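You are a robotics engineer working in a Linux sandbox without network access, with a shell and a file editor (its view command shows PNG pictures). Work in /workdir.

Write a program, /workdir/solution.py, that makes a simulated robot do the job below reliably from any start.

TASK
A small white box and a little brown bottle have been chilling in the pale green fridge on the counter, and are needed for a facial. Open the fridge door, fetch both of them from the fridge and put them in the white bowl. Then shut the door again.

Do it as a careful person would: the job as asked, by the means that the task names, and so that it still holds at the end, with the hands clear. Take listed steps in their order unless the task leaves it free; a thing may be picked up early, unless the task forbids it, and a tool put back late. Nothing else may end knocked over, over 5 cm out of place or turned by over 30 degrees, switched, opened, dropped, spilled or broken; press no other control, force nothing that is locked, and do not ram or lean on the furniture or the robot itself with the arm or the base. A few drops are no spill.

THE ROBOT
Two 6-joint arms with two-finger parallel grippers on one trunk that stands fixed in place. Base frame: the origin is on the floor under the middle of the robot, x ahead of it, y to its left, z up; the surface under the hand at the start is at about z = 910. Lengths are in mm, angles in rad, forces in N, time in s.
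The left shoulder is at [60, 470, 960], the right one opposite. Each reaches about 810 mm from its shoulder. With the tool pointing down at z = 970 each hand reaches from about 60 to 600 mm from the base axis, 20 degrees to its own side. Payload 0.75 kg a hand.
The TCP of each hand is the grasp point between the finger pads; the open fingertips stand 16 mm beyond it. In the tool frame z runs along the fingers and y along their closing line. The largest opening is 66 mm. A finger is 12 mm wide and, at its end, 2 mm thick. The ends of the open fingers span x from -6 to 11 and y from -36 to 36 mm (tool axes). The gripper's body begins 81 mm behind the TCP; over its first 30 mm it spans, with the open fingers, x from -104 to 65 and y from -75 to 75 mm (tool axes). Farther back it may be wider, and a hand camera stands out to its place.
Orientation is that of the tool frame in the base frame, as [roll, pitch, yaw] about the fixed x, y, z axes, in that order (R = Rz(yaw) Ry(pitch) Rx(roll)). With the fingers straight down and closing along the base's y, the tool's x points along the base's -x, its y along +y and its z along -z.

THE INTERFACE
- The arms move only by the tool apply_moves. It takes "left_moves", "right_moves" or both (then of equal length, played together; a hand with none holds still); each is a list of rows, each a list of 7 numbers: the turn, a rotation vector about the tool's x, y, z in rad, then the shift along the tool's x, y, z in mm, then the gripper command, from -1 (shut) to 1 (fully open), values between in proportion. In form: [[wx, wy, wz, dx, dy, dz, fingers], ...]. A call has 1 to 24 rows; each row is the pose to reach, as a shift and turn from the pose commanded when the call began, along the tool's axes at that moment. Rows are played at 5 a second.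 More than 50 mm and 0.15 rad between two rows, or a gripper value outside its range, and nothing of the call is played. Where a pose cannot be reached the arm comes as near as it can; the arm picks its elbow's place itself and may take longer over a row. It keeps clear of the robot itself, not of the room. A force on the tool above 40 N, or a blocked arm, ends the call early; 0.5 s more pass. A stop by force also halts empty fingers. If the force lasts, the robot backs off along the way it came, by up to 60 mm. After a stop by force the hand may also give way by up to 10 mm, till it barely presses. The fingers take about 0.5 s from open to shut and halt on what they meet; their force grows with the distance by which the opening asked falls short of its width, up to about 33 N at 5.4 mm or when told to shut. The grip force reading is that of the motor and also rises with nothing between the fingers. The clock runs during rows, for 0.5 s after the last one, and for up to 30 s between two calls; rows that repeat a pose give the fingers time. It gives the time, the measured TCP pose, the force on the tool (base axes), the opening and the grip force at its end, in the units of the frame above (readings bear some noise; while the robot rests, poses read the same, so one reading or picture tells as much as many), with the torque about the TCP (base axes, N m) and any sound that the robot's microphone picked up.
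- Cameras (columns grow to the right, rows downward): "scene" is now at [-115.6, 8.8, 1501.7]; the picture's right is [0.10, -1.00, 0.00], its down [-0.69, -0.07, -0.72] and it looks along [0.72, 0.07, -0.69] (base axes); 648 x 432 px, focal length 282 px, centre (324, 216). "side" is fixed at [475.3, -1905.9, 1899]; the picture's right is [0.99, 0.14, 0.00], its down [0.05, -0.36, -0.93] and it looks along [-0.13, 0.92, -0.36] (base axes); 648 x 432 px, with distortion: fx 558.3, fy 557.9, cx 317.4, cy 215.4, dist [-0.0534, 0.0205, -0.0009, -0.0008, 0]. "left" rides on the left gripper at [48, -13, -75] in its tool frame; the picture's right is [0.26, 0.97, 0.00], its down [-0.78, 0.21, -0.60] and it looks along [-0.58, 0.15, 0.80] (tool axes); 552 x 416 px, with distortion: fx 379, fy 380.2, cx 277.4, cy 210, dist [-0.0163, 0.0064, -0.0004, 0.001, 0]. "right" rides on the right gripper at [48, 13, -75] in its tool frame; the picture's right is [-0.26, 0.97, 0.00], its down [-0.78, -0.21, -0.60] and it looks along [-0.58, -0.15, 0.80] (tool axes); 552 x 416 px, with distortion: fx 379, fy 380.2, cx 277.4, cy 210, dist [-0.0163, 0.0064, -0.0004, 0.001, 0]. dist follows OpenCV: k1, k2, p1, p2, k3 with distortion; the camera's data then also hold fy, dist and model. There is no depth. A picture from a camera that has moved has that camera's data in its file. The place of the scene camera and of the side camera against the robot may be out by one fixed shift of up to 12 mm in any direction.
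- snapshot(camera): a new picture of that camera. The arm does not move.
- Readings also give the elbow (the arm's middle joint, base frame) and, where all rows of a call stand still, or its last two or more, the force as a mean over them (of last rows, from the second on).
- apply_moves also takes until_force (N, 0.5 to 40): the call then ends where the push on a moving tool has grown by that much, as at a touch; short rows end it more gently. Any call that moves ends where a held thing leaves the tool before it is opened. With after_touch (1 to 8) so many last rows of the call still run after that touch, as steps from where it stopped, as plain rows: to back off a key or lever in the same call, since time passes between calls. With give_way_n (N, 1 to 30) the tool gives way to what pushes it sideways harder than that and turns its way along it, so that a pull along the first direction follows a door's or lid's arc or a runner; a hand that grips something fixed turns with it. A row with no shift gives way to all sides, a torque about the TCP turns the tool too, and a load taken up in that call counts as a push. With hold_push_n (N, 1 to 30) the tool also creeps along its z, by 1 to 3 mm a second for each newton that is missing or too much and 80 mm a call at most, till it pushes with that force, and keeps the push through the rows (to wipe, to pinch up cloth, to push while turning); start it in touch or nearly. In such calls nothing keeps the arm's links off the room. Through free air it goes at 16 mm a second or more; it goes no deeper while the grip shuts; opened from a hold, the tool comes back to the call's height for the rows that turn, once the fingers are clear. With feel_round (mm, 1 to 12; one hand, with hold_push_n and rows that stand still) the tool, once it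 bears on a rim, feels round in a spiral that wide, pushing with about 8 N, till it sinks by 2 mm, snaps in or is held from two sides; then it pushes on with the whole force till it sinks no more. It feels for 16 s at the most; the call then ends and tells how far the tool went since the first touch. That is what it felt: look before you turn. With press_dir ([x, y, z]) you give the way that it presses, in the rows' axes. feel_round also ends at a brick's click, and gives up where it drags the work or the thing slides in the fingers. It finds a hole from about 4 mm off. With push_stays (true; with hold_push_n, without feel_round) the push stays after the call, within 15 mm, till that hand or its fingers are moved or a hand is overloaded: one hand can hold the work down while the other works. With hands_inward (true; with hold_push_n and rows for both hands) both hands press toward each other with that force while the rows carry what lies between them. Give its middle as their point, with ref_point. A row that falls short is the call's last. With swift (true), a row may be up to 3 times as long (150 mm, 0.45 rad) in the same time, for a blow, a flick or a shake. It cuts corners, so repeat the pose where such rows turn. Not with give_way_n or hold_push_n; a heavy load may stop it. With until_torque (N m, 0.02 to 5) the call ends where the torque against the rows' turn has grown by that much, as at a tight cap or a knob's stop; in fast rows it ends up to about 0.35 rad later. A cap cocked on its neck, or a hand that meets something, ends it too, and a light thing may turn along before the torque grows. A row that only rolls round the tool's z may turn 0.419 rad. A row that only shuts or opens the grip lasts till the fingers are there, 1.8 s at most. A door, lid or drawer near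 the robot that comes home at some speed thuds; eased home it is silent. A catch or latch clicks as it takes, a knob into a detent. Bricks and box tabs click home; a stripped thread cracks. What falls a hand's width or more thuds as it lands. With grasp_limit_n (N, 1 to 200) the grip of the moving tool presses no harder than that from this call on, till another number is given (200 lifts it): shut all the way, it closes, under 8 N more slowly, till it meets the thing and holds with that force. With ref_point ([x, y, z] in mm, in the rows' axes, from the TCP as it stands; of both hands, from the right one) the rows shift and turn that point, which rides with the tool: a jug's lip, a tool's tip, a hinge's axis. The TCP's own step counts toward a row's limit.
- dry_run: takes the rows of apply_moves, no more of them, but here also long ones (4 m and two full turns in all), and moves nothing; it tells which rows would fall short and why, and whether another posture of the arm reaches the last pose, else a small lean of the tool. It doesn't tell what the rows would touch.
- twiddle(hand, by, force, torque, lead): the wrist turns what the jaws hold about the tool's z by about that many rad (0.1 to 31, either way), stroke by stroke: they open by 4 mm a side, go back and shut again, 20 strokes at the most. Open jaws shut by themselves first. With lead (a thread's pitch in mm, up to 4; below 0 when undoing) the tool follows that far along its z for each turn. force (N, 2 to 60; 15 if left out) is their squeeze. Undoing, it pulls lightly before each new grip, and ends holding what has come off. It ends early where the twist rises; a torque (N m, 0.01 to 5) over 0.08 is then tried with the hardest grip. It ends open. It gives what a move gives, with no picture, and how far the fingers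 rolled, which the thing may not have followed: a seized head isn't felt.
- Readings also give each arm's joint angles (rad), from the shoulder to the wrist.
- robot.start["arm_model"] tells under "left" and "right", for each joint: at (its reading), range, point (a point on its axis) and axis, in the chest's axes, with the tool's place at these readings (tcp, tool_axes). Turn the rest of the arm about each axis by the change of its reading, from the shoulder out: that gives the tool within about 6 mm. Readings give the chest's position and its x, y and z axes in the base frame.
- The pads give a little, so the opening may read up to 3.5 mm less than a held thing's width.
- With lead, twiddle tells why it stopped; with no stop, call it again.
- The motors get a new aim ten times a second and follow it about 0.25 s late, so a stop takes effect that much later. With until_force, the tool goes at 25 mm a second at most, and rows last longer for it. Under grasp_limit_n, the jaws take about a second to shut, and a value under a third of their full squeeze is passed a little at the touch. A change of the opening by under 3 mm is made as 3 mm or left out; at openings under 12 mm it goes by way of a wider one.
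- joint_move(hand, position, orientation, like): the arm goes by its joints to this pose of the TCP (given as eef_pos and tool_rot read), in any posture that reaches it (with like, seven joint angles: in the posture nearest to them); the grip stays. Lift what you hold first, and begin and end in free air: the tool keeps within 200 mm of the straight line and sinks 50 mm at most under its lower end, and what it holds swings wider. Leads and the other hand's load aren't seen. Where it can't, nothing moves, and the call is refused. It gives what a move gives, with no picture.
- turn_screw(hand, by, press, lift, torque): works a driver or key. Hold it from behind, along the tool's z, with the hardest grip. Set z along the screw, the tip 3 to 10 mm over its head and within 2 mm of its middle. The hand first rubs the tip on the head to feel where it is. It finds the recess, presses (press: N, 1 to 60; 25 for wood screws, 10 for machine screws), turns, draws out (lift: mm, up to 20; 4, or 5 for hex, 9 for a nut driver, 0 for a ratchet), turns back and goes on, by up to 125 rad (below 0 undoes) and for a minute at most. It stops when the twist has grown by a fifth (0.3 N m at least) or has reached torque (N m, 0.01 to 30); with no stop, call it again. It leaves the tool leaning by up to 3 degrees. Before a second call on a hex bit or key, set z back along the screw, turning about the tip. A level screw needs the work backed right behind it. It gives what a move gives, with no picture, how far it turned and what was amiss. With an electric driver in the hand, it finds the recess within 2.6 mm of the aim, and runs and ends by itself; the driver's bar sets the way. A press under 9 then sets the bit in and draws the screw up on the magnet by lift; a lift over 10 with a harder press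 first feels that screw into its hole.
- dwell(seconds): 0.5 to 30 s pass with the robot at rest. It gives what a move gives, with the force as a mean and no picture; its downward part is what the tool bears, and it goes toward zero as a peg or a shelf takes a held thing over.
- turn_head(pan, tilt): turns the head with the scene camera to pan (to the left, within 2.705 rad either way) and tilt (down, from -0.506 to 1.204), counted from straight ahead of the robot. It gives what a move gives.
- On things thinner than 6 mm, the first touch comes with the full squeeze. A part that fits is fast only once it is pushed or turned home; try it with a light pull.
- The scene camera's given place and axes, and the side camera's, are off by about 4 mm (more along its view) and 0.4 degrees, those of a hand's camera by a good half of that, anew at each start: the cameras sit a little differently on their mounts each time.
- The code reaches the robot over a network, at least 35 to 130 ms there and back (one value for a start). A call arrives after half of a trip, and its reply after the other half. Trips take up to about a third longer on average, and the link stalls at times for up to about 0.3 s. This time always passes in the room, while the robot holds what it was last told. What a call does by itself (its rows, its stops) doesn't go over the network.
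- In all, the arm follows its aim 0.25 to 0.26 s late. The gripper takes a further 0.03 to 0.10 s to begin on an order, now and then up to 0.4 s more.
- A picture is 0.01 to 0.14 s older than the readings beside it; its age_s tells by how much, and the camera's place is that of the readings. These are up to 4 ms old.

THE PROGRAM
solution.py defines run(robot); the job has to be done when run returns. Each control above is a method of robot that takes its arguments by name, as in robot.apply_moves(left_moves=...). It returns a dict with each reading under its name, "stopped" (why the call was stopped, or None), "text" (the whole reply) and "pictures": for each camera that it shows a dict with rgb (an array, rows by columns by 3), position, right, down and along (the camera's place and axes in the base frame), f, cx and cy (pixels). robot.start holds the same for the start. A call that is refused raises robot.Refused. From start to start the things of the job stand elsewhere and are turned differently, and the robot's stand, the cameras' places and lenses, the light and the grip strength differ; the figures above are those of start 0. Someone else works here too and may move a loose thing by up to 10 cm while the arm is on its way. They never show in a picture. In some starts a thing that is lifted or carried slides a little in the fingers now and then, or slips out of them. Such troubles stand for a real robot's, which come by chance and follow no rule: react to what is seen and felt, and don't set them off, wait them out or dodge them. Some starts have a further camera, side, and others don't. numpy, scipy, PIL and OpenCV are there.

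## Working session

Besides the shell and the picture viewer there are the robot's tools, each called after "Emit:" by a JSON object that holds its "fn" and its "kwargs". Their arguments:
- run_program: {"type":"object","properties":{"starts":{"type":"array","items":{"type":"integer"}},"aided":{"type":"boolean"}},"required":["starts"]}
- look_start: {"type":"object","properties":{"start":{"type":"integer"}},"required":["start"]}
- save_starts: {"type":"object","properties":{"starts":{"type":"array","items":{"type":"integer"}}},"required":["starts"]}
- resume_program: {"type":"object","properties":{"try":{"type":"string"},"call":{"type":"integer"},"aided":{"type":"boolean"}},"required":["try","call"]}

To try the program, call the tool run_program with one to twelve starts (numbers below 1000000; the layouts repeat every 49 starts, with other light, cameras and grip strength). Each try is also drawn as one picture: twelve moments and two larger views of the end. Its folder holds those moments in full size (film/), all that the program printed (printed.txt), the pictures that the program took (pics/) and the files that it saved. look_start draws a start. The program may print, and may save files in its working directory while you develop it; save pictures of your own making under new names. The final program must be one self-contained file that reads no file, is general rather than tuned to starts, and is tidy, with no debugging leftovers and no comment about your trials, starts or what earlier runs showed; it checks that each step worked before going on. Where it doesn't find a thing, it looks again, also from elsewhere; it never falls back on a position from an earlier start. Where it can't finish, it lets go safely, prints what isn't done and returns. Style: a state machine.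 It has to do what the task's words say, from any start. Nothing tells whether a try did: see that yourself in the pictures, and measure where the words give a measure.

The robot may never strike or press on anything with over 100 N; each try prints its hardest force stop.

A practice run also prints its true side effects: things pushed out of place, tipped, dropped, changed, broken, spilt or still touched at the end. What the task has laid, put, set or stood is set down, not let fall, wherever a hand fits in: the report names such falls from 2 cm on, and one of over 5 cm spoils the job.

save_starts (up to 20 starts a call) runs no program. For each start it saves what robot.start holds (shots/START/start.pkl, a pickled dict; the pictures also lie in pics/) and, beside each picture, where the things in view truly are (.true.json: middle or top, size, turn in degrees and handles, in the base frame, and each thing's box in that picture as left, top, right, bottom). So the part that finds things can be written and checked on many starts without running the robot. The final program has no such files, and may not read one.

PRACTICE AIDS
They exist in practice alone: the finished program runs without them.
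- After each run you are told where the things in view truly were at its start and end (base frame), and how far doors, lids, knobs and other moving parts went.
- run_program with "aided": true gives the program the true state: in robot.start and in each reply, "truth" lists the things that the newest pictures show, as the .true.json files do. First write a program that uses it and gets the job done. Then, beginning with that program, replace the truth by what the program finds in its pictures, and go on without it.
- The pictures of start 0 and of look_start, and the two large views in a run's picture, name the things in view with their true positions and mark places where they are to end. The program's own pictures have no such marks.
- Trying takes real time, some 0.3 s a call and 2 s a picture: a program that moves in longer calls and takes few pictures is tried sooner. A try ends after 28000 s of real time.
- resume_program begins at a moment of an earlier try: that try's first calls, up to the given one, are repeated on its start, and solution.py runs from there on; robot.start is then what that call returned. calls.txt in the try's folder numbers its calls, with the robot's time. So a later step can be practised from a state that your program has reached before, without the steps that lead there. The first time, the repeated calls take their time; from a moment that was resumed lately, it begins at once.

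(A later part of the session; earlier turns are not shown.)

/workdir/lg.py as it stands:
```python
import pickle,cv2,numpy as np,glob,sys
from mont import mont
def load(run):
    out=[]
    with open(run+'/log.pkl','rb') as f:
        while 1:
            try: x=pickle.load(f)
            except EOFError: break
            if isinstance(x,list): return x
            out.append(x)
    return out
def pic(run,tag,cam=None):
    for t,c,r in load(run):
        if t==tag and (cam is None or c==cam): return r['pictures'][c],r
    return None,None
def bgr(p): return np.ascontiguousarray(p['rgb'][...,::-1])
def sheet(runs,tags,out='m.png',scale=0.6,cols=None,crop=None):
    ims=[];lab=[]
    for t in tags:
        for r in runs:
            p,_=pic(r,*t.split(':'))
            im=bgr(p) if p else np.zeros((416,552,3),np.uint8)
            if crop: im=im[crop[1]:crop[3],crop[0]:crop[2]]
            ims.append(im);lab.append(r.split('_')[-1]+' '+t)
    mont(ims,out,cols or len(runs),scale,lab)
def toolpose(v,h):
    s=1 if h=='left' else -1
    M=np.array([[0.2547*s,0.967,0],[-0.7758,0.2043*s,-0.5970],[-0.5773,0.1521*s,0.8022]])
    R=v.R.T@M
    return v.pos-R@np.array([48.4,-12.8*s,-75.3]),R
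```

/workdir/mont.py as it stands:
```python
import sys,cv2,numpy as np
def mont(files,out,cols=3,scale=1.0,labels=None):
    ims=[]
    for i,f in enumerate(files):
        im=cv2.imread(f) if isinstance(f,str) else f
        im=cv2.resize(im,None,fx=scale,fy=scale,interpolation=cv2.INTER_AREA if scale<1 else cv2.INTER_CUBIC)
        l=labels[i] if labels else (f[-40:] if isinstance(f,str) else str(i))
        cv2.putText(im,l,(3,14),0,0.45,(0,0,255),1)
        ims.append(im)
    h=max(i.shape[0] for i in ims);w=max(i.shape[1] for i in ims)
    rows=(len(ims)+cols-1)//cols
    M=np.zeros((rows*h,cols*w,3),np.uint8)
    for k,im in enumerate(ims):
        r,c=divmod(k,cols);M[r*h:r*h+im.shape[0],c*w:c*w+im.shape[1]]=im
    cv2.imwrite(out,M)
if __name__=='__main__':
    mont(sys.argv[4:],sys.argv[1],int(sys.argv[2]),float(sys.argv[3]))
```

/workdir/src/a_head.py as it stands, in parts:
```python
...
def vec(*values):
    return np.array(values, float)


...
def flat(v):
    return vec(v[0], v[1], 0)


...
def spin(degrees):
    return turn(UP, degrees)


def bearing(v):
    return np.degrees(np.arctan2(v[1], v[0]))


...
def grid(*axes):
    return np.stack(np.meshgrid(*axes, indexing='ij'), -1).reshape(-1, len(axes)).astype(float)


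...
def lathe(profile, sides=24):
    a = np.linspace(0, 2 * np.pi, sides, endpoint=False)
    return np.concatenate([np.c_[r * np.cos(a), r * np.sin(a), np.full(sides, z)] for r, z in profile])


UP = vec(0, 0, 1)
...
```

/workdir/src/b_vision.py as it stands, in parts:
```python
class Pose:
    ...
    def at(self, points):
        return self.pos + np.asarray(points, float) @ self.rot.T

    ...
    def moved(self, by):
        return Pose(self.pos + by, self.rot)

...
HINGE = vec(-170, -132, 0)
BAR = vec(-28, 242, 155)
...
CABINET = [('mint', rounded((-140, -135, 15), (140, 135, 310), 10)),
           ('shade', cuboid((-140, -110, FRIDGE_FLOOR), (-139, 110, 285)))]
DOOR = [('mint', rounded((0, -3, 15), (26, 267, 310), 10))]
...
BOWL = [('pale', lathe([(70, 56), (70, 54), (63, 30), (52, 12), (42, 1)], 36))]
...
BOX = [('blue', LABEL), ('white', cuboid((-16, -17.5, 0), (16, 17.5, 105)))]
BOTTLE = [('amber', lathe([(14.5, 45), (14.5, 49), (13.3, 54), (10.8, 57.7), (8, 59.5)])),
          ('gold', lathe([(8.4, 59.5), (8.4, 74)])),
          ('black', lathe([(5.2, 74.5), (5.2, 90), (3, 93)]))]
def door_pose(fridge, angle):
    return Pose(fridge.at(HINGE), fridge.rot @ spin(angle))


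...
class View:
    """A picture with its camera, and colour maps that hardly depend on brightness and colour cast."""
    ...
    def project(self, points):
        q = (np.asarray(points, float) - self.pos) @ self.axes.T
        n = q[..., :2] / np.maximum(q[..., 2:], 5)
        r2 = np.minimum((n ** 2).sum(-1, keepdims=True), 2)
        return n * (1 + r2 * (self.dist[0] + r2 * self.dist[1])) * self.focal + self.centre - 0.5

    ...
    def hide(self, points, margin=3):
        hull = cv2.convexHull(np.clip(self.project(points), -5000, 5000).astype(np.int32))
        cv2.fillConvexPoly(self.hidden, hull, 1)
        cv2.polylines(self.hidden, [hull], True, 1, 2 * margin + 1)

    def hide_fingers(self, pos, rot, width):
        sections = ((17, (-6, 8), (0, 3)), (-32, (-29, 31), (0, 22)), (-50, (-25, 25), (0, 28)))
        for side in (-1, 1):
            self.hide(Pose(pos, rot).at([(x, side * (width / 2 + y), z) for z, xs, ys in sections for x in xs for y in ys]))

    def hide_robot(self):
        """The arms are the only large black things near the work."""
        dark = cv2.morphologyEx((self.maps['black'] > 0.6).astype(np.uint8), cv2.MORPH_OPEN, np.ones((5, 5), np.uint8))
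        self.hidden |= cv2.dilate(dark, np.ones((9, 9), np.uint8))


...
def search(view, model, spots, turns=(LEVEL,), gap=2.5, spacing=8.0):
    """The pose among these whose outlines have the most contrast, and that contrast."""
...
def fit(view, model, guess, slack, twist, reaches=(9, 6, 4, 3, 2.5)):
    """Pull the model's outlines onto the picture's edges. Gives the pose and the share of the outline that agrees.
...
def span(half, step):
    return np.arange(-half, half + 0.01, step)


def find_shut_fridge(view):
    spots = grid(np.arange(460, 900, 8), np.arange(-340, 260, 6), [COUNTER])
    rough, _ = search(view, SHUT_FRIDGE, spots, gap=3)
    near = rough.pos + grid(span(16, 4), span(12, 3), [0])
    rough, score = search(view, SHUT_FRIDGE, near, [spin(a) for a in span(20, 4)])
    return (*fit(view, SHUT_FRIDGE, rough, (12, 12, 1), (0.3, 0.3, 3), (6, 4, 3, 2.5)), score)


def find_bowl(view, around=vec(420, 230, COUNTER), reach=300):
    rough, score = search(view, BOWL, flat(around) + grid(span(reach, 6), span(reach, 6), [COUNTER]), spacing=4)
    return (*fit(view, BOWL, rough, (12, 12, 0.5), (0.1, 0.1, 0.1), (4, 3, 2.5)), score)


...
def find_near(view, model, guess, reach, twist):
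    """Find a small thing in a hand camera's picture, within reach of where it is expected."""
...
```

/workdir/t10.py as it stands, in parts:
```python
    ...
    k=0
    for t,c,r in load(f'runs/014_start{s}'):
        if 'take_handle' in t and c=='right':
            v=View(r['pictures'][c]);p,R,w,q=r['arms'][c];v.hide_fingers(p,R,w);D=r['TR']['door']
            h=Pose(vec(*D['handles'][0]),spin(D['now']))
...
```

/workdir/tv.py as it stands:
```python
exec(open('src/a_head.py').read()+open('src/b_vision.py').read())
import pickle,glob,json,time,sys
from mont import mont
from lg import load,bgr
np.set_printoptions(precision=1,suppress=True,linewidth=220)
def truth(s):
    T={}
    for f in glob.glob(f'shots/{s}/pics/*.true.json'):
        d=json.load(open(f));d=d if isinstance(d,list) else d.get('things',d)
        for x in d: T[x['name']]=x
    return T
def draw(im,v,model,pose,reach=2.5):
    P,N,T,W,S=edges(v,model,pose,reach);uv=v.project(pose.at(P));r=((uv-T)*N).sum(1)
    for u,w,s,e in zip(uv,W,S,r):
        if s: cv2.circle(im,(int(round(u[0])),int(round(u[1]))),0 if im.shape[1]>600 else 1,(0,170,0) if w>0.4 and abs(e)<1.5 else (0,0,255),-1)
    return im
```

```bash
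cd /workdir && cat > t11.py <<'E'
from tv import *
def find_again(view, model, guess, reach, twist):
    spots = guess.pos + grid(span(reach, 5), span(reach, 4), [0])
    rough, _ = search(view, model, spots, [spin(a) @ guess.rot for a in span(twist, 3)])
    return fit(view, model, rough, (10, 10, 1), (0.3, 0.3, 3), (5, 4, 3, 2.5))
ims=[];lab=[]
for s in (0,15,8,46):
    L=load(f'runs/014_start{s}')
    S=[(t,r) for t,c,r in L if c=='scene']
    for i,(t,r) in enumerate(S):
        v=View(r['pictures']['scene']);v.hide_robot();T=r['TR'];D=T['door']
        fy=T['fridge']['yaw']+90;F=Pose(vec(*T['fridge']['centre'][:2],910),spin(fy));F=Pose(vec(*D['pivot'])-F.rot@HINGE,F.rot)
        if i==0:
            f0,q,_=find_shut_fridge(v);off=flat(f0.pos-F.pos);y0=f0.yaw;print(s,'off',off,y0,q)
        Dp=door_pose(F,D['now']);t0=time.time();im=bgr(r['pictures']['scene'])
        if D['now']<30:
            d,q=find_again(v,DOOR,door_pose(f0,D['now']+fy),30,9)
            print('  ',r['n'],'door',D['now'],'fy',fy,'moved',Dp.pos+off-f0.at(HINGE),'err',d.pos-Dp.pos-off,round(d.yaw-Dp.yaw-y0,1),'q%.2f'%q,round(time.time()-t0,1));draw(im,v,DOOR,d)
        elif D['now']>50 and ('pick' in t):
            v.hide(Dp.moved(off).at(DOOR[0][1]))
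            f,q=find_again(v,CABINET,f0,50,21)
            print('  ',r['n'],'cab',D['now'],'fy',fy,'err',f.pos-F.pos-off,round(f.yaw-F.yaw-y0,1),'q%.2f'%q,round(time.time()-t0,1));draw(im,v,CABINET,f)
        else: continue
        c=v.project(f0.at(HINGE)+vec(0,150,120)).astype(int)
        if i in (1,3,5) or i==len(S)-1: ims.append(im[c[1]-125:c[1]+85,c[0]-90:c[0]+100]);lab.append(f"{s} {r['n']} {D['now']}")
mont(ims,'m.png',8,1.25,lab)
E
python3 t11.py
```

```text
0 off [10.   5.1  0. ] -0.015193590121958946 0.9807692307692307
   4 door 0.0 fy 0.0 moved [ 0.  -0.  -0.4] err [0.2 0.3 0.4] 0.0 q0.71 0.0
   27 door 2.5 fy 0.0 moved [-2.   2.  -0.4] err [-0.4 -0.2  0.4] 0.0 q0.55 0.0
   29 door 3.4 fy 0.0 moved [-2.   2.  -0.4] err [-8.9  4.3  0.6] -7.3 q0.52 0.0
   31 door 4.0 fy 0.0 moved [-2.   2.  -0.4] err [-6.6  3.4  0.6] -6.8 q0.54 0.0
   37 cab 79.2 fy 8.0 err [ 3.4  1.7 -0.2] -0.5 q0.55 0.1
   39 cab 79.2 fy 8.0 err [-3.  -0.2  0.3] 0.4 q0.74 0.1
   82 cab 79.5 fy 6.0 err [-2.8 -1.4  0.4] 0.3 q0.79 0.1
   136 door -0.0 fy 3.0 moved [ 21.  -25.   -0.4] err [-2.2 -0.2  0.4] -0.5 q0.56 0.0
   138 door -0.0 fy -1.0 moved [15.  -8.  -0.4] err [-0.5 -0.1  0.3] -0.6 q0.54 0.0
   141 door 0.0 fy -2.0 moved [15.  -6.  -0.4] err [0.  0.4 0.4] -1.0 q0.58 0.0
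   143 door 0.0 fy -2.0 moved [15.  -6.  -0.4] err [ 0.2 -0.1  0.4] 0.1 q0.71 0.0
15 off [-3.2 -6.   0. ] -0.19218754742953692 1.0
   4 door 0.0 fy 0.0 moved [ 0.4 -0.6  1.1] err [ 0.6  0.7 -1.6] 0.1 q0.71 0.0
   23 door 2.5 fy 1.0 moved [ 0.4 -2.6  1.1] err [-0.9  3.  -0.6] -6.3 q0.66 0.0
   25 door 3.7 fy 1.0 moved [ 0.4 -2.6  1.1] err [-0.5  2.6 -0.7] -6.4 q0.60 0.0
   27 door 4.8 fy 1.0 moved [ 0.4 -2.6  1.1] err [ 4.6  0.5 -0.5] -4.5 q0.62 0.0
   33 cab 94.6 fy 2.0 err [-3.3 -1.3 -1.6] -0.7 q0.74 0.1
   35 cab 94.6 fy 2.0 err [-3.3 -1.4 -1.7] -0.8 q0.75 0.1
   71 cab 94.6 fy 2.0 err [-3.  -1.3 -1.7] -0.8 q0.73 0.1
   114 door 9.5 fy 2.0 moved [ 1.4 -3.6  1.1] err [ 4.5  0.6 -0.8] -8.6 q0.68 0.0
   116 door 7.4 fy -2.0 moved [-2.6  9.4  1.1] err [ 1.1  1.9 -0.6] -5.6 q0.64 0.0
   119 door 7.6 fy -2.0 moved [-2.6  9.4  1.1] err [-1.   3.2 -0.3] -6.8 q0.67 0.0
   121 door 7.6 fy -2.0 moved [-2.6  9.4  1.1] err [ 0.3 -0.3 -1.7] 0.4 q0.77 0.0Traceback (most recent call last):
  File "/workdir/t11.py", line 12, in <module>
    fy=T['fridge']['yaw']+90;F=Pose(vec(*T['fridge']['centre'][:2],910),spin(fy));F=Pose(vec(*D['pivot'])-F.rot@HINGE,F.rot)
       ~^^^^^^^^^^
KeyError: 'fridge'
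```

```bash
cd /workdir && sed -i "s/fy=T\['fridge'\]\['yaw'\]+90;F=Pose(vec(\*T\['fridge'\]\['centre'\]\[:2\],910),spin(fy));F=Pose(vec(\*D\['pivot'\])-F.rot@HINGE,F.rot)/fy=round(bearing(vec(*D['handles'][0])-vec(*D['pivot']))-bearing(BAR)-D['now'],1);F=Pose(vec(*D['pivot'])-spin(fy)@HINGE,spin(fy))/" t11.py && python3 t11.py | tail -32
```

```text
   27 door 4.8 fy 1.4 moved [ 0.4 -2.6  1.1] err [ 4.8  0.4 -0.5] -4.7 q0.61 0.0
   33 cab 94.6 fy -358.4 err [-4.3 -0.1 -1.6] -0.3 q0.74 0.1
   35 cab 94.6 fy -358.4 err [-4.2 -0.2 -1.7] -0.4 q0.75 0.1
   71 cab 94.6 fy -358.4 err [-4.  -0.1 -1.7] -0.4 q0.73 0.1
   114 door 9.5 fy 1.7 moved [ 1.4 -3.6  1.1] err [ 4.4  0.6 -0.9] -8.4 q0.68 0.0
   116 door 7.4 fy -1.7 moved [-2.6  9.4  1.1] err [ 1.2  1.9 -0.6] -5.8 q0.64 0.0
   119 door 7.6 fy -1.6 moved [-2.6  9.4  1.1] err [-0.8  3.1 -0.3] -7.1 q0.67 0.0
   121 door 7.6 fy -1.6 moved [-2.6  9.4  1.1] err [ 0.5 -0.3 -1.7] 0.0 q0.77 0.0
8 off [  6.9 -10.3   0. ] -0.22224026095198232 0.9833333333333333
   4 door 0.0 fy 0.0 moved [ 0.5 -0.7  0.5] err [ 2.6  0.4 -0.9] 0.5 q0.72 0.0
   20 door 5.4 fy 0.1 moved [ 0.5 -0.7  0.5] err [ 1.1  0.9 -0.8] -0.1 q0.65 0.0
   25 door 25.8 fy 0.1 moved [ 0.5 -0.7  0.5] err [ 0.2 -0.1 -0.5] 0.1 q0.88 0.0
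   41 cab 90.7 fy -360.0 err [-3.8  0.8 -1.4] -0.4 q0.77 0.1
   43 cab 90.7 fy -360.0 err [-3.4  0.7 -1.5] -0.5 q0.76 0.1
   79 cab 90.7 fy -360.0 err [-3.3  0.7 -1.5] -0.5 q0.76 0.1
   124 door 19.8 fy -0.0 moved [ 0.5 -0.7  0.5] err [-4.1 -0.2 -0.6] -1.2 q0.76 0.0
   126 door 11.2 fy -0.1 moved [ 0.5 -0.7  0.5] err [10.6 -0.3 -0.3] 3.4 q0.66 0.0
   129 door 7.6 fy 0.1 moved [ 0.5 -0.7  0.5] err [ 4.1  2.  -0.3] -2.5 q0.61 0.0
   131 door 7.6 fy 0.1 moved [ 0.5 -0.7  0.5] err [ 1.   0.2 -0.7] 0.2 q0.73 0.0
46 off [-16.2   0.1   0. ] 0.27079851278972916 0.4620253164556962
   4 door 0.0 fy 0.0 moved [-0.6  0.8  0.7] err [ 1.2 -1.  -1. ] 0.2 q0.53 0.0
   24 door 0.1 fy 2.0 moved [-0.6 -3.2  0.7] err [-0.9 -0.1 -0.8] -2.4 q0.31 0.0
   26 door 0.1 fy 2.5 moved [-0.6 -3.2  0.7] err [ 5.3 -3.7 -0.6] 8.4 q0.27 0.0
   28 door 0.1 fy 3.0 moved [-0.6 -5.2  0.7] err [ 4.9 -2.7 -0.7] 9.2 q0.24 0.0
   34 cab 67.2 fy -335.5 err [ 5.5  0.3 -0.1] -0.1 q0.45 0.1
   36 cab 67.3 fy -335.4 err [ 7.5 -0.6 -0.3] -0.4 q0.43 0.1
   71 cab 56.9 fy 18.5 err [ 5.8  2.7 -0.2] 0.5 q0.43 0.1
   117 door 24.0 fy 17.4 moved [ 22.4 -93.2   0.7] err [-26.8  81.1  -0.7] -9.3 q0.14 0.0
   120 door 6.1 fy 17.3 moved [ 22.4 -93.2   0.7] err [-21.8  65.9  -0.7] -2.7 q0.33 0.0
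   122 door 0.0 fy 17.3 moved [ 22.4 -93.2   0.7] err [-18.7  66.6  -0.8] 3.5 q0.18 0.0
   125 door 0.0 fy 17.3 moved [ 22.4 -93.2   0.7] err [-19.2  63.7  -0.7] 1.3 q0.24 0.0
   127 door 0.0 fy 18.7 moved [ 25.4 -98.2   0.7] err [-24.2  68.7  -0.7] -0.1 q0.20 0.0
```

View /workdir/m.png

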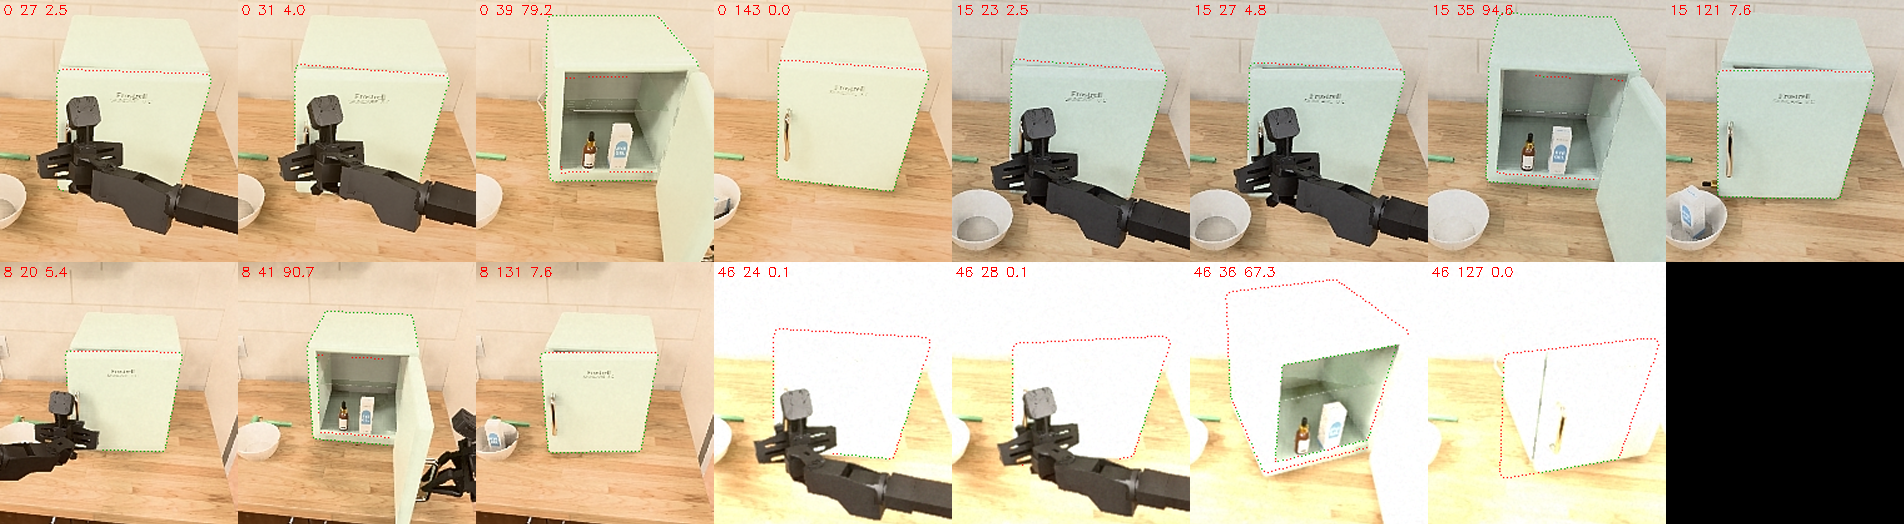

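```bash
cd /workdir && cat > t12.py <<'E'
from tv import *
BOT=[('amber', lathe([(14.5, 0), (14.5, 49), (10.8, 57.7), (8, 59.5)],12)),('black', lathe([(5.2, 74.5), (5.2, 90), (3, 93)],8))]
ims=[];lab=[]
for s in (0,15,8,46):
    L=load(f'runs/014_start{s}')
    S=[(t,r) for t,c,r in L if c=='scene']
    for i,(t,r) in enumerate(S):
        v=View(r['pictures']['scene']);v.hide_robot();T=r['TR'];D=T['door']
        fy=round(bearing(vec(*D['handles'][0])-vec(*D['pivot']))-bearing(BAR)-D['now'],1);F=Pose(vec(*D['pivot'])-spin(fy)@HINGE,spin(fy))
        if i==0:
            f0,q,_=find_shut_fridge(v);off=flat(f0.pos-F.pos)
        if D['now']>50 and ('pick' in t or 'shut' in t):
            v.hidden[:]=0
            F=F.moved(off);im=bgr(r['pictures']['scene'])
            spots=F.at(grid(np.arange(-130,60,4),np.arange(-96,97,3),[48]))
            for n,m in (('bottle',BOTTLE),('bottle',BOT),('box',BOX)):
                t0=time.time();p,sc=search(v,m,spots,[F.rot],gap=1.5,spacing=2.5)
                p2,q=fit(v,m,p,(5,5,0.5),(0.1,0.1,0.1),(2,1.5))
                print(s,r['n'],n,len(m),'err',(p.pos-off-T[n]['centre'])[:2],(p2.pos-off-T[n]['centre'])[:2],'s%.2f q%.2f'%(sc,q),round(time.time()-t0,2))
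E
python3 t12.py
```

```text
0 37 bottle 3 err [5.2 0.2] [ 4.3 -0.3] s0.56 q1.00 0.01
0 37 bottle 2 err [5.2 0.2] [ 4.6 -0.4] s0.42 q0.87 0.01
0 37 box 2 err [ 1.6 -0.7] [ 4.1 -1.2] s0.54 q1.00 0.01
0 39 bottle 3 err [5.2 0.2] [ 4.2 -0.3] s0.56 q0.97 0.01
0 39 bottle 2 err [5.2 0.2] [ 4.4 -0.4] s0.43 q0.83 0.01
0 39 box 2 err [ 1.6 -0.7] [ 4.1 -1.2] s0.54 q1.00 0.01
0 82 bottle 3 err [ 2.9 -1.1] [4.6 0. ] s0.56 q0.97 0.01
0 82 bottle 2 err [ 6.8 -0.7] [ 5.  -0.2] s0.47 q0.90 0.01
0 82 box 2 err [ 2.5 -1.3] [ 3.7 -1.5] s0.56 q0.98 0.01
0 128 bottle 3 err [6.8 0.3] [5.7 0.6] s0.59 q1.00 0.01
0 128 bottle 2 err [6.8 0.3] [6.  0.5] s0.48 q0.87 0.01
0 128 box 2 err [ 177.8 -236.4] [ 179.4 -236.3] s0.15 q0.40 0.01
15 33 bottle 3 err [2.  0.4] [2.2 0.5] s0.59 q0.97 0.01
15 33 bottle 2 err [2.  0.4] [2.8 0.5] s0.45 q0.73 0.01
15 33 box 2 err [ 1.9 -0.6] [2.  0.1] s0.59 q0.96 0.01
15 35 bottle 3 err [2.  0.4] [2.2 0.6] s0.58 q0.97 0.01
15 35 bottle 2 err [2.  0.4] [2.8 0.6] s0.45 q0.73 0.01
15 35 box 2 err [ 1.9 -0.6] [2.  0.1] s0.60 q0.96 0.01
15 71 bottle 3 err [ 202.4 -161.1] [ 202.3 -161.7] s0.16 q0.47 0.01
15 71 bottle 2 err [ 198.4 -161.2] [ 197.7 -160.2] s0.19 q0.37 0.01
15 71 box 2 err [ 1.9 -0.6] [2.1 0.2] s0.59 q0.96 0.01
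15 106 bottle 3 err [ 202.4 -161.1] [ 202.9 -161.4] s0.14 q0.50 0.01
15 106 bottle 2 err [ 198.4 -161.2] [ 197.8 -161. ] s0.18 q0.37 0.01
15 106 box 2 err [ 185.5 -225.1] [ 182.3 -223.8] s0.05 q0.19 0.01
8 41 bottle 3 err [2. 0.] [1.5 0.2] s0.47 q0.92 0.01
8 41 bottle 2 err [2. 0.] [ 1.3 -0.1] s0.40 q0.77 0.01
8 41 box 2 err [-2. -1.] [-0.6  0.1] s0.54 q1.00 0.01
8 43 bottle 3 err [-2.  0.] [0.4 0.1] s0.43 q0.89 0.01
8 43 bottle 2 err [-2.  0.] [-0.4 -0.3] s0.38 q0.73 0.01
8 43 box 2 err [-2. -1.] [-0.6  0.1] s0.54 q1.00 0.01
8 79 bottle 3 err [ 147. -204.] [ 146.2 -203.8] s0.19 q0.50 0.01
8 79 bottle 2 err [ 143. -387.] [ 142.9 -386.7] s0.19 q0.52 0.01
8 79 box 2 err [-2. -1.] [-0.6  0. ] s0.52 q1.00 0.01
8 117 bottle 3 err [ 144. -204.] [ 144.  -203.8] s0.18 q0.53 0.01
8 117 bottle 2 err [ 140. -387.] [ 140.4 -387. ] s0.20 q0.56 0.01
8 117 box 2 err [  73. -227.] [  72.8 -225.4] s0.05 q0.26 0.01
46 34 bottle 3 err [ 3.2 -2.1] [ 1.9 -1. ] s0.50 q0.97 0.01
46 34 bottle 2 err [ 3.2 -2.1] [ 2.  -1.9] s0.42 q0.81 0.01
46 34 box 2 err [-1.4 -2.1] [ 0.4 -1.7] s0.41 q0.87 0.01
46 36 bottle 3 err [ 2.8 -2.1] [ 1.9 -0.9] s0.50 q0.97 0.01
46 36 bottle 2 err [ 2.8 -2.1] [ 1.9 -1.8] s0.41 q0.84 0.01
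46 36 box 2 err [-1.6 -2.1] [ 0.1 -1.6] s0.41 q0.87 0.01
46 71 bottle 3 err [1.1 0.4] [ 1.  -0.1] s0.50 q0.92 0.01
46 71 bottle 2 err [ 5.9 -1.2] [ 3.9 -1.3] s0.38 q0.81 0.01
46 71 box 2 err [ 2.1 -1.2] [ 1.3 -1.5] s0.40 q0.87 0.01
46 112 bottle 3 err [ 0.4 -0.6] [ 0.9 -1.3] s0.55 q0.94 0.01
46 112 bottle 2 err [ 0.4 -0.6] [ 1.  -1.7] s0.45 q0.81 0.01
46 112 box 2 err [ 0.4 -1.9] [ 0.2 -0.7] s0.44 q0.91 0.01
```

```bash
cd /workdir && cat > t13.py <<'E'
from tv import *
ims=[];lab=[]
for s in (8,15):
    L=load(f'runs/014_start{s}')
    k=0
    for t,c,r in L:
        if c=='left' and 'place' in t:
            k+=1;name='bottle' if k<=6 else 'box';m=BOTTLE if k<=6 else BOX;gh=67 if k<=6 else 86
            v=View(r['pictures'][c]);p,R,w,q=r['arms'][c];v.hide_fingers(p,R,w);im=bgr(r['pictures'][c])
            B=Pose(vec(*r['TR']['bowl']['centre'][:2],910));msg=''
            if 5<w<50:
                g=Pose(p-UP*gh,spin(bearing(R[:,2])))
                h,qh,sh=find_near(v,m,g,24,(8,8,15));draw(im,v,m,h)
                msg='held %s %s q%.2f'%(R.T@(h.at(UP*gh)-p),Rotation.from_matrix(h.rot@g.rot.T).as_rotvec()*57.3,qh)
                v.hide(h.at(np.concatenate([x for _,x in m]+[lathe([(14.5,0)])])))
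            dark=cv2.morphologyEx((v.light<-0.75).astype(np.uint8),cv2.MORPH_OPEN,np.ones((9,9),np.uint8));v.hidden|=cv2.dilate(dark,np.ones((9,9),np.uint8))
            b,qb,sb=find_near(v,BOWL,B,45,(2,2,0.1));draw(im,v,BOWL,b)
            im[v.hidden>0]=im[v.hidden>0]//2+np.array([60,0,0],np.uint8)
            print(s,r['n'],'tcp-bowl',p-B.pos,'bowl',b.at(UP*56)-B.at(UP*56),'q%.2f s%.2f'%(qb,sb),msg)
            ims.append(im);lab.append(f"{s} {r['n']}")
mont(ims,'m.png',6,0.6,lab)
E
python3 t13.py
```

```text
8 61 tcp-bowl [-29.5  12.2 177.2] bowl [51.7 13.5  5.5] q0.08 s0.08 held [3.7 0.6 2.3] [-1.2 -4.8  0.7] q0.18
8 65 tcp-bowl [  7.9  18.7 137.1] bowl [56.8 11.2 12.4] q0.10 s0.07 held [3.9 0.7 1.9] [-1.3 -5.1 -0.1] q0.17
8 67 tcp-bowl [36.9 22.7 91.4] bowl [20.9 20.2 11.5] q0.07 s0.13 held [ 4.1  0.  -0.1] [-0.9 -4.   0.6] q0.18
8 71 tcp-bowl [39.5 22.5 66.1] bowl [16.9  6.4  9.3] q0.10 s0.13 held [3.5 0.7 2. ] [-1.6 -6.4  1.7] q0.18
8 74 tcp-bowl [39.7 23.  64.8] bowl [ 24.4  19.6 -16.7] q0.15 s0.15 held [ 3.7 -3.9 -3.6] [ -1.8   3.1 -14.5] q0.53
8 77 tcp-bowl [-22.9  14.4 130.4] bowl [  5.9  20.7 -10.1] q0.99 s0.55 
8 98 tcp-bowl [-50.6   5.6 196.4] bowl [  6.5  22.3 -16.9] q0.50 s0.30 held [-0.5  0.3  0.5] [ 0.8 -0.8  5.9] q0.69
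8 102 tcp-bowl [-11.7  11.5 158.2] bowl [ 13.4  16.4 -29.7] q0.17 s0.11 held [-3.4  2.4  3.8] [ 1.6 -0.6  4.9] q0.47
8 104 tcp-bowl [ 15.8  15.4 111.8] bowl [39.8 19.  18.2] q0.04 s0.05 held [0.2 0.6 0.2] [0.4 3.6 5.6] q0.81
8 108 tcp-bowl [18.3 14.8 82.1] bowl [44.3  7.8 11.9] q0.04 s0.06 held [ 9.1 -0.4 -2.6] [-0.5  5.5  1.1] q0.74
8 111 tcp-bowl [15.8 17.6 69.9] bowl [64.5 14.2 -5. ] q0.20 s0.16 
8 114 tcp-bowl [-49.    9.3 133.6] bowl [ 9.3 25.5 -5.8] q0.84 s0.51 
15 54 tcp-bowl [-43.2  21.1 195. ] bowl [ 31.1 -24.    2.6] q0.12 s0.10 
15 58 tcp-bowl [ -6.1   6.5 154.6] bowl [ 60.4  -0.1 -13.9] q0.16 s0.06 
15 60 tcp-bowl [ 19.7  -6.3 109.2] bowl [ 32.7 -19.2   4.2] q0.10 s0.07 
15 63 tcp-bowl [21.4 -6.2 76.3] bowl [0.6 6.7 0.6] q0.30 s0.23 
15 66 tcp-bowl [21.4 -6.1 76.1] bowl [ 22.3  -4.8 -26.3] q0.16 s0.13 held [ 8.2 10.5 11.4] [ 6.7  3.8 -5.9] q0.15
15 69 tcp-bowl [-35.8  20.8 150.1] bowl [-1.6  5.3  2.6] q0.99 s0.53 
15 88 tcp-bowl [-79.8  35.2 211.2] bowl [-0.7  4.4 -6.4] q0.78 s0.43 held [13.9 -2.9 17.3] [-1.2 -0.9 -6. ] q0.31
15 92 tcp-bowl [-48.5  28.9 183.1] bowl [-1.9  5.7 -3.6] q0.53 s0.32 held [11.7  0.3 19.3] [ -0.9   0.1 -16.5] q0.67
15 94 tcp-bowl [-20.   15.  139.9] bowl [36.1 23.5 43.4] q0.02 s0.04 held [11.6  0.6 19.2] [ -0.7   0.3 -16.6] q0.64
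15 97 tcp-bowl [-19.5  14.9 105.9] bowl [17.7 46.2 21.3] q0.07 s0.05 held [12.  -0.1 19.3] [ -0.5   0.6 -16.5] q0.74
15 100 tcp-bowl [-19.4  15.2 105.7] bowl [ 24.9 -41.4  -7.6] q0.15 s0.21 
15 103 tcp-bowl [-82.1  42.7 169.1] bowl [-2.4  7.   1.1] q0.82 s0.54 
```

View /workdir/m.png

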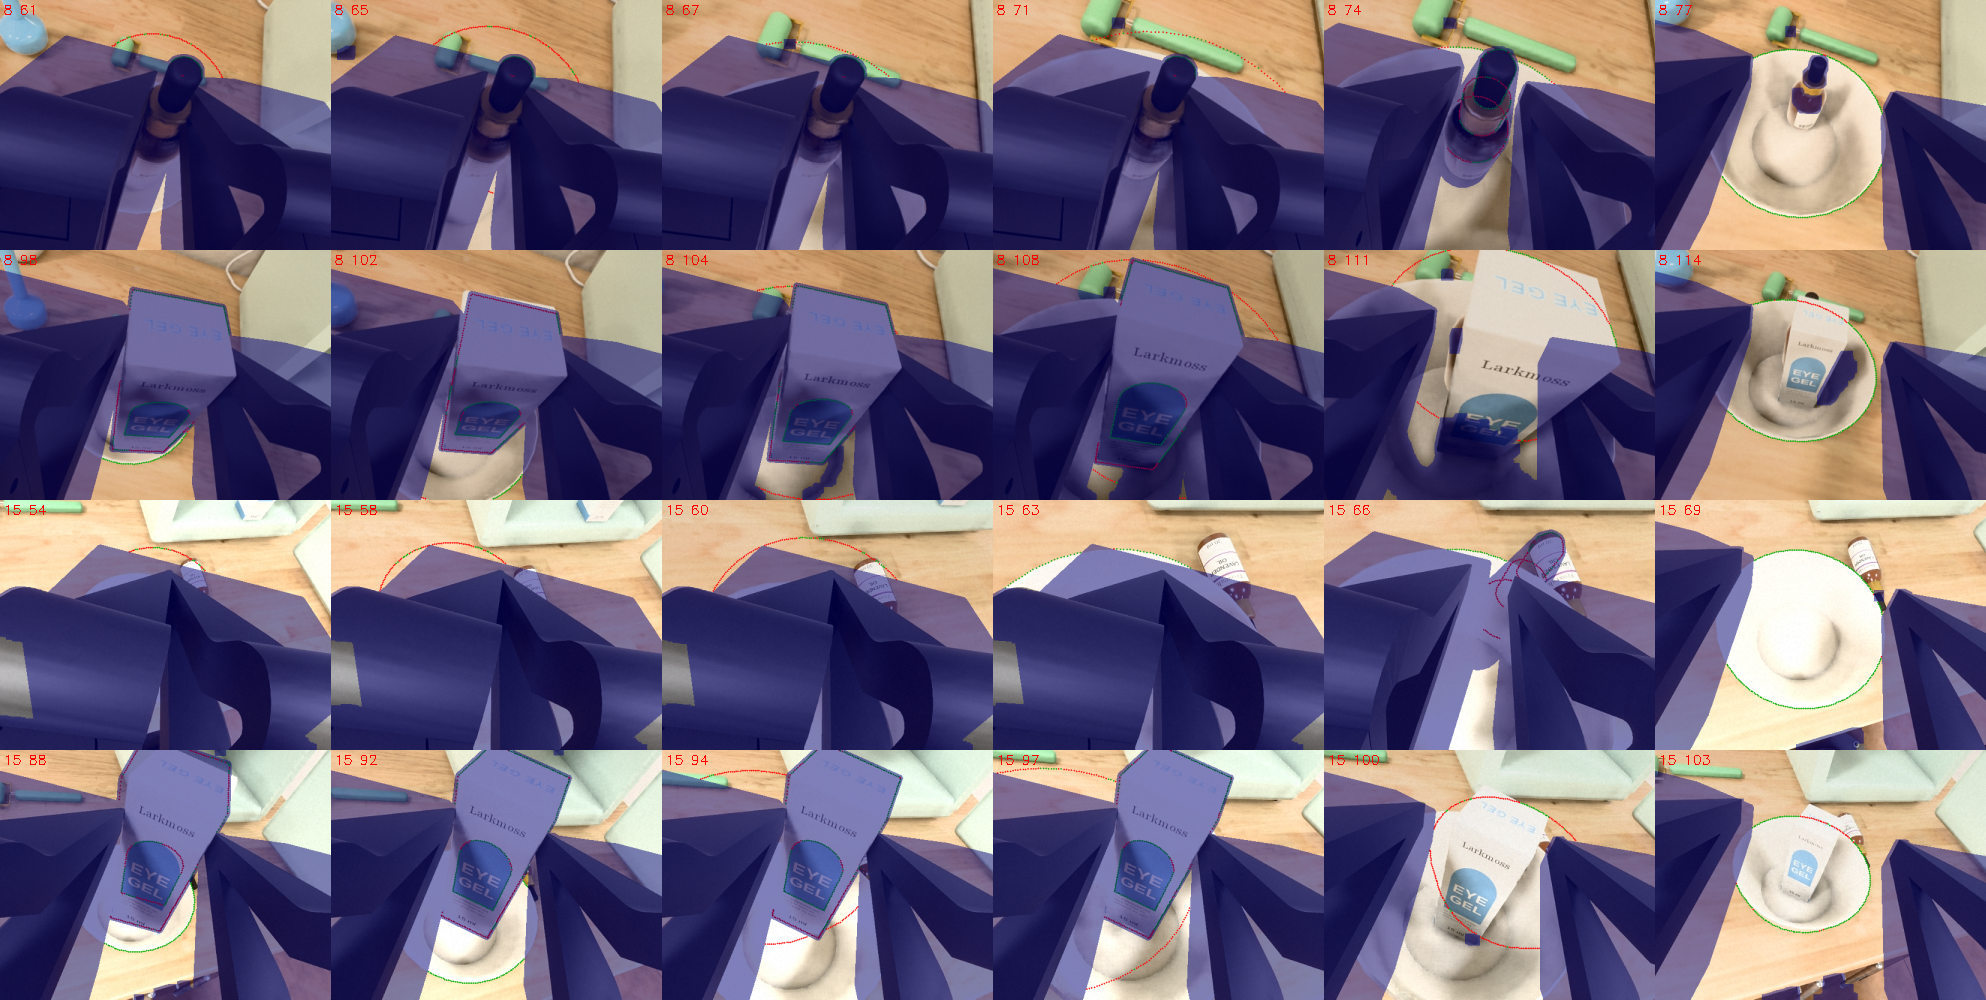

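```bash
cd /workdir && cat > t14.py <<'E'
from tv import *
ims=[];lab=[]
FINGER=[(x,y,z) for z,y,xs in ((17,0,(-6,8)),(17,3,(-6,8)),(-30,0,(-26,26)),(-34,22,(-20,20)),(-52,0,(-27,27)),(-52,28,(-24,24))) for x in xs]
for s,ns in ((15,(54,66,69,82,88)),(8,(51,55,92)),(0,(14,19)),(46,(12,14,16))):
    for t,c,r in load(f'runs/014_start{s}'):
        if r['n'] in ns and c!='scene':
            v=View(r['pictures'][c]);p,R,w,q=r['arms'][c];im=bgr(r['pictures'][c])
            for side in (-1,1): v.hide(Pose(p,R).at((np.array(FINGER)+(0,w/2,0))*(1,side,1)))
            cs,_=cv2.findContours(v.hidden,cv2.RETR_LIST,cv2.CHAIN_APPROX_NONE);cv2.drawContours(im,cs,-1,(0,255,0),1)
            ims.append(im);lab.append(f"{s} {r['n']} {w}")
mont(ims,'m.png',4,0.8,lab)
ims=[];lab=[]
for s,ns in ((8,(43,58,72,95,109)),(15,(35,51,64,85,98)),(0,(39,59,75,103,120))):
    for t,c,r in load(f'runs/014_start{s}'):
        if r['n'] in ns and c=='scene':
            v=View(r['pictures'][c]);v.hide_robot();im=bgr(r['pictures'][c]);B=vec(*r['TR']['bowl']['centre'][:2],910)
            b,q,sc=find_bowl(v,B,130);draw(im,v,BOWL,b);print(s,r['n'],b.pos-B,q,sc)
            ims.append(im[80:330,100:420]);lab.append(f"{s} {r['n']}")
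mont(ims,'m2.png',5,1.1,lab)
E
python3 t14.py
```

```text
8 43 [16.5 -8.8 -0. ] 0.7777777777777778 0.5939891009495175
8 58 [10.2 -8.5  0. ] 0.6486486486486487 0.2158858486123987
8 72 [ 41.3 116.2  -0. ] 0.3888888888888889 0.22392856157743013
8 95 [ 26.1 -12.6  -0. ] 0.7222222222222222 0.43124575363962275
8 109 [45.4  6.7 -0. ] 0.5142857142857142 0.2844212184081206
15 35 [-0.3 -4.8  0.1] 1.0 0.7000000186082793
15 51 [-1.1 -4.4  0. ] 0.9655172413793104 0.5068965451470737
15 64 [-0.8 -5.9  0. ] 0.9666666666666667 0.49223204733620224
15 85 [-1.5 -5.1  0. ] 1.0 0.5028494306512781
15 98 [-0.4 -5.9  0. ] 0.8275862068965517 0.4279750809633642
0 39 [13.3  8.2  0.1] 1.0 0.7000001271565756
0 59 [12.4  8.2  0. ] 0.975 0.6250000567663283
0 75 [9.5 8.2 0. ] 0.5490196078431373 0.32490992331290025
0 103 [11.9  8.   0. ] 1.0 0.5833333577865208
0 120 [13.9  6.5  0. ] 1.0 0.4772726694742839
```

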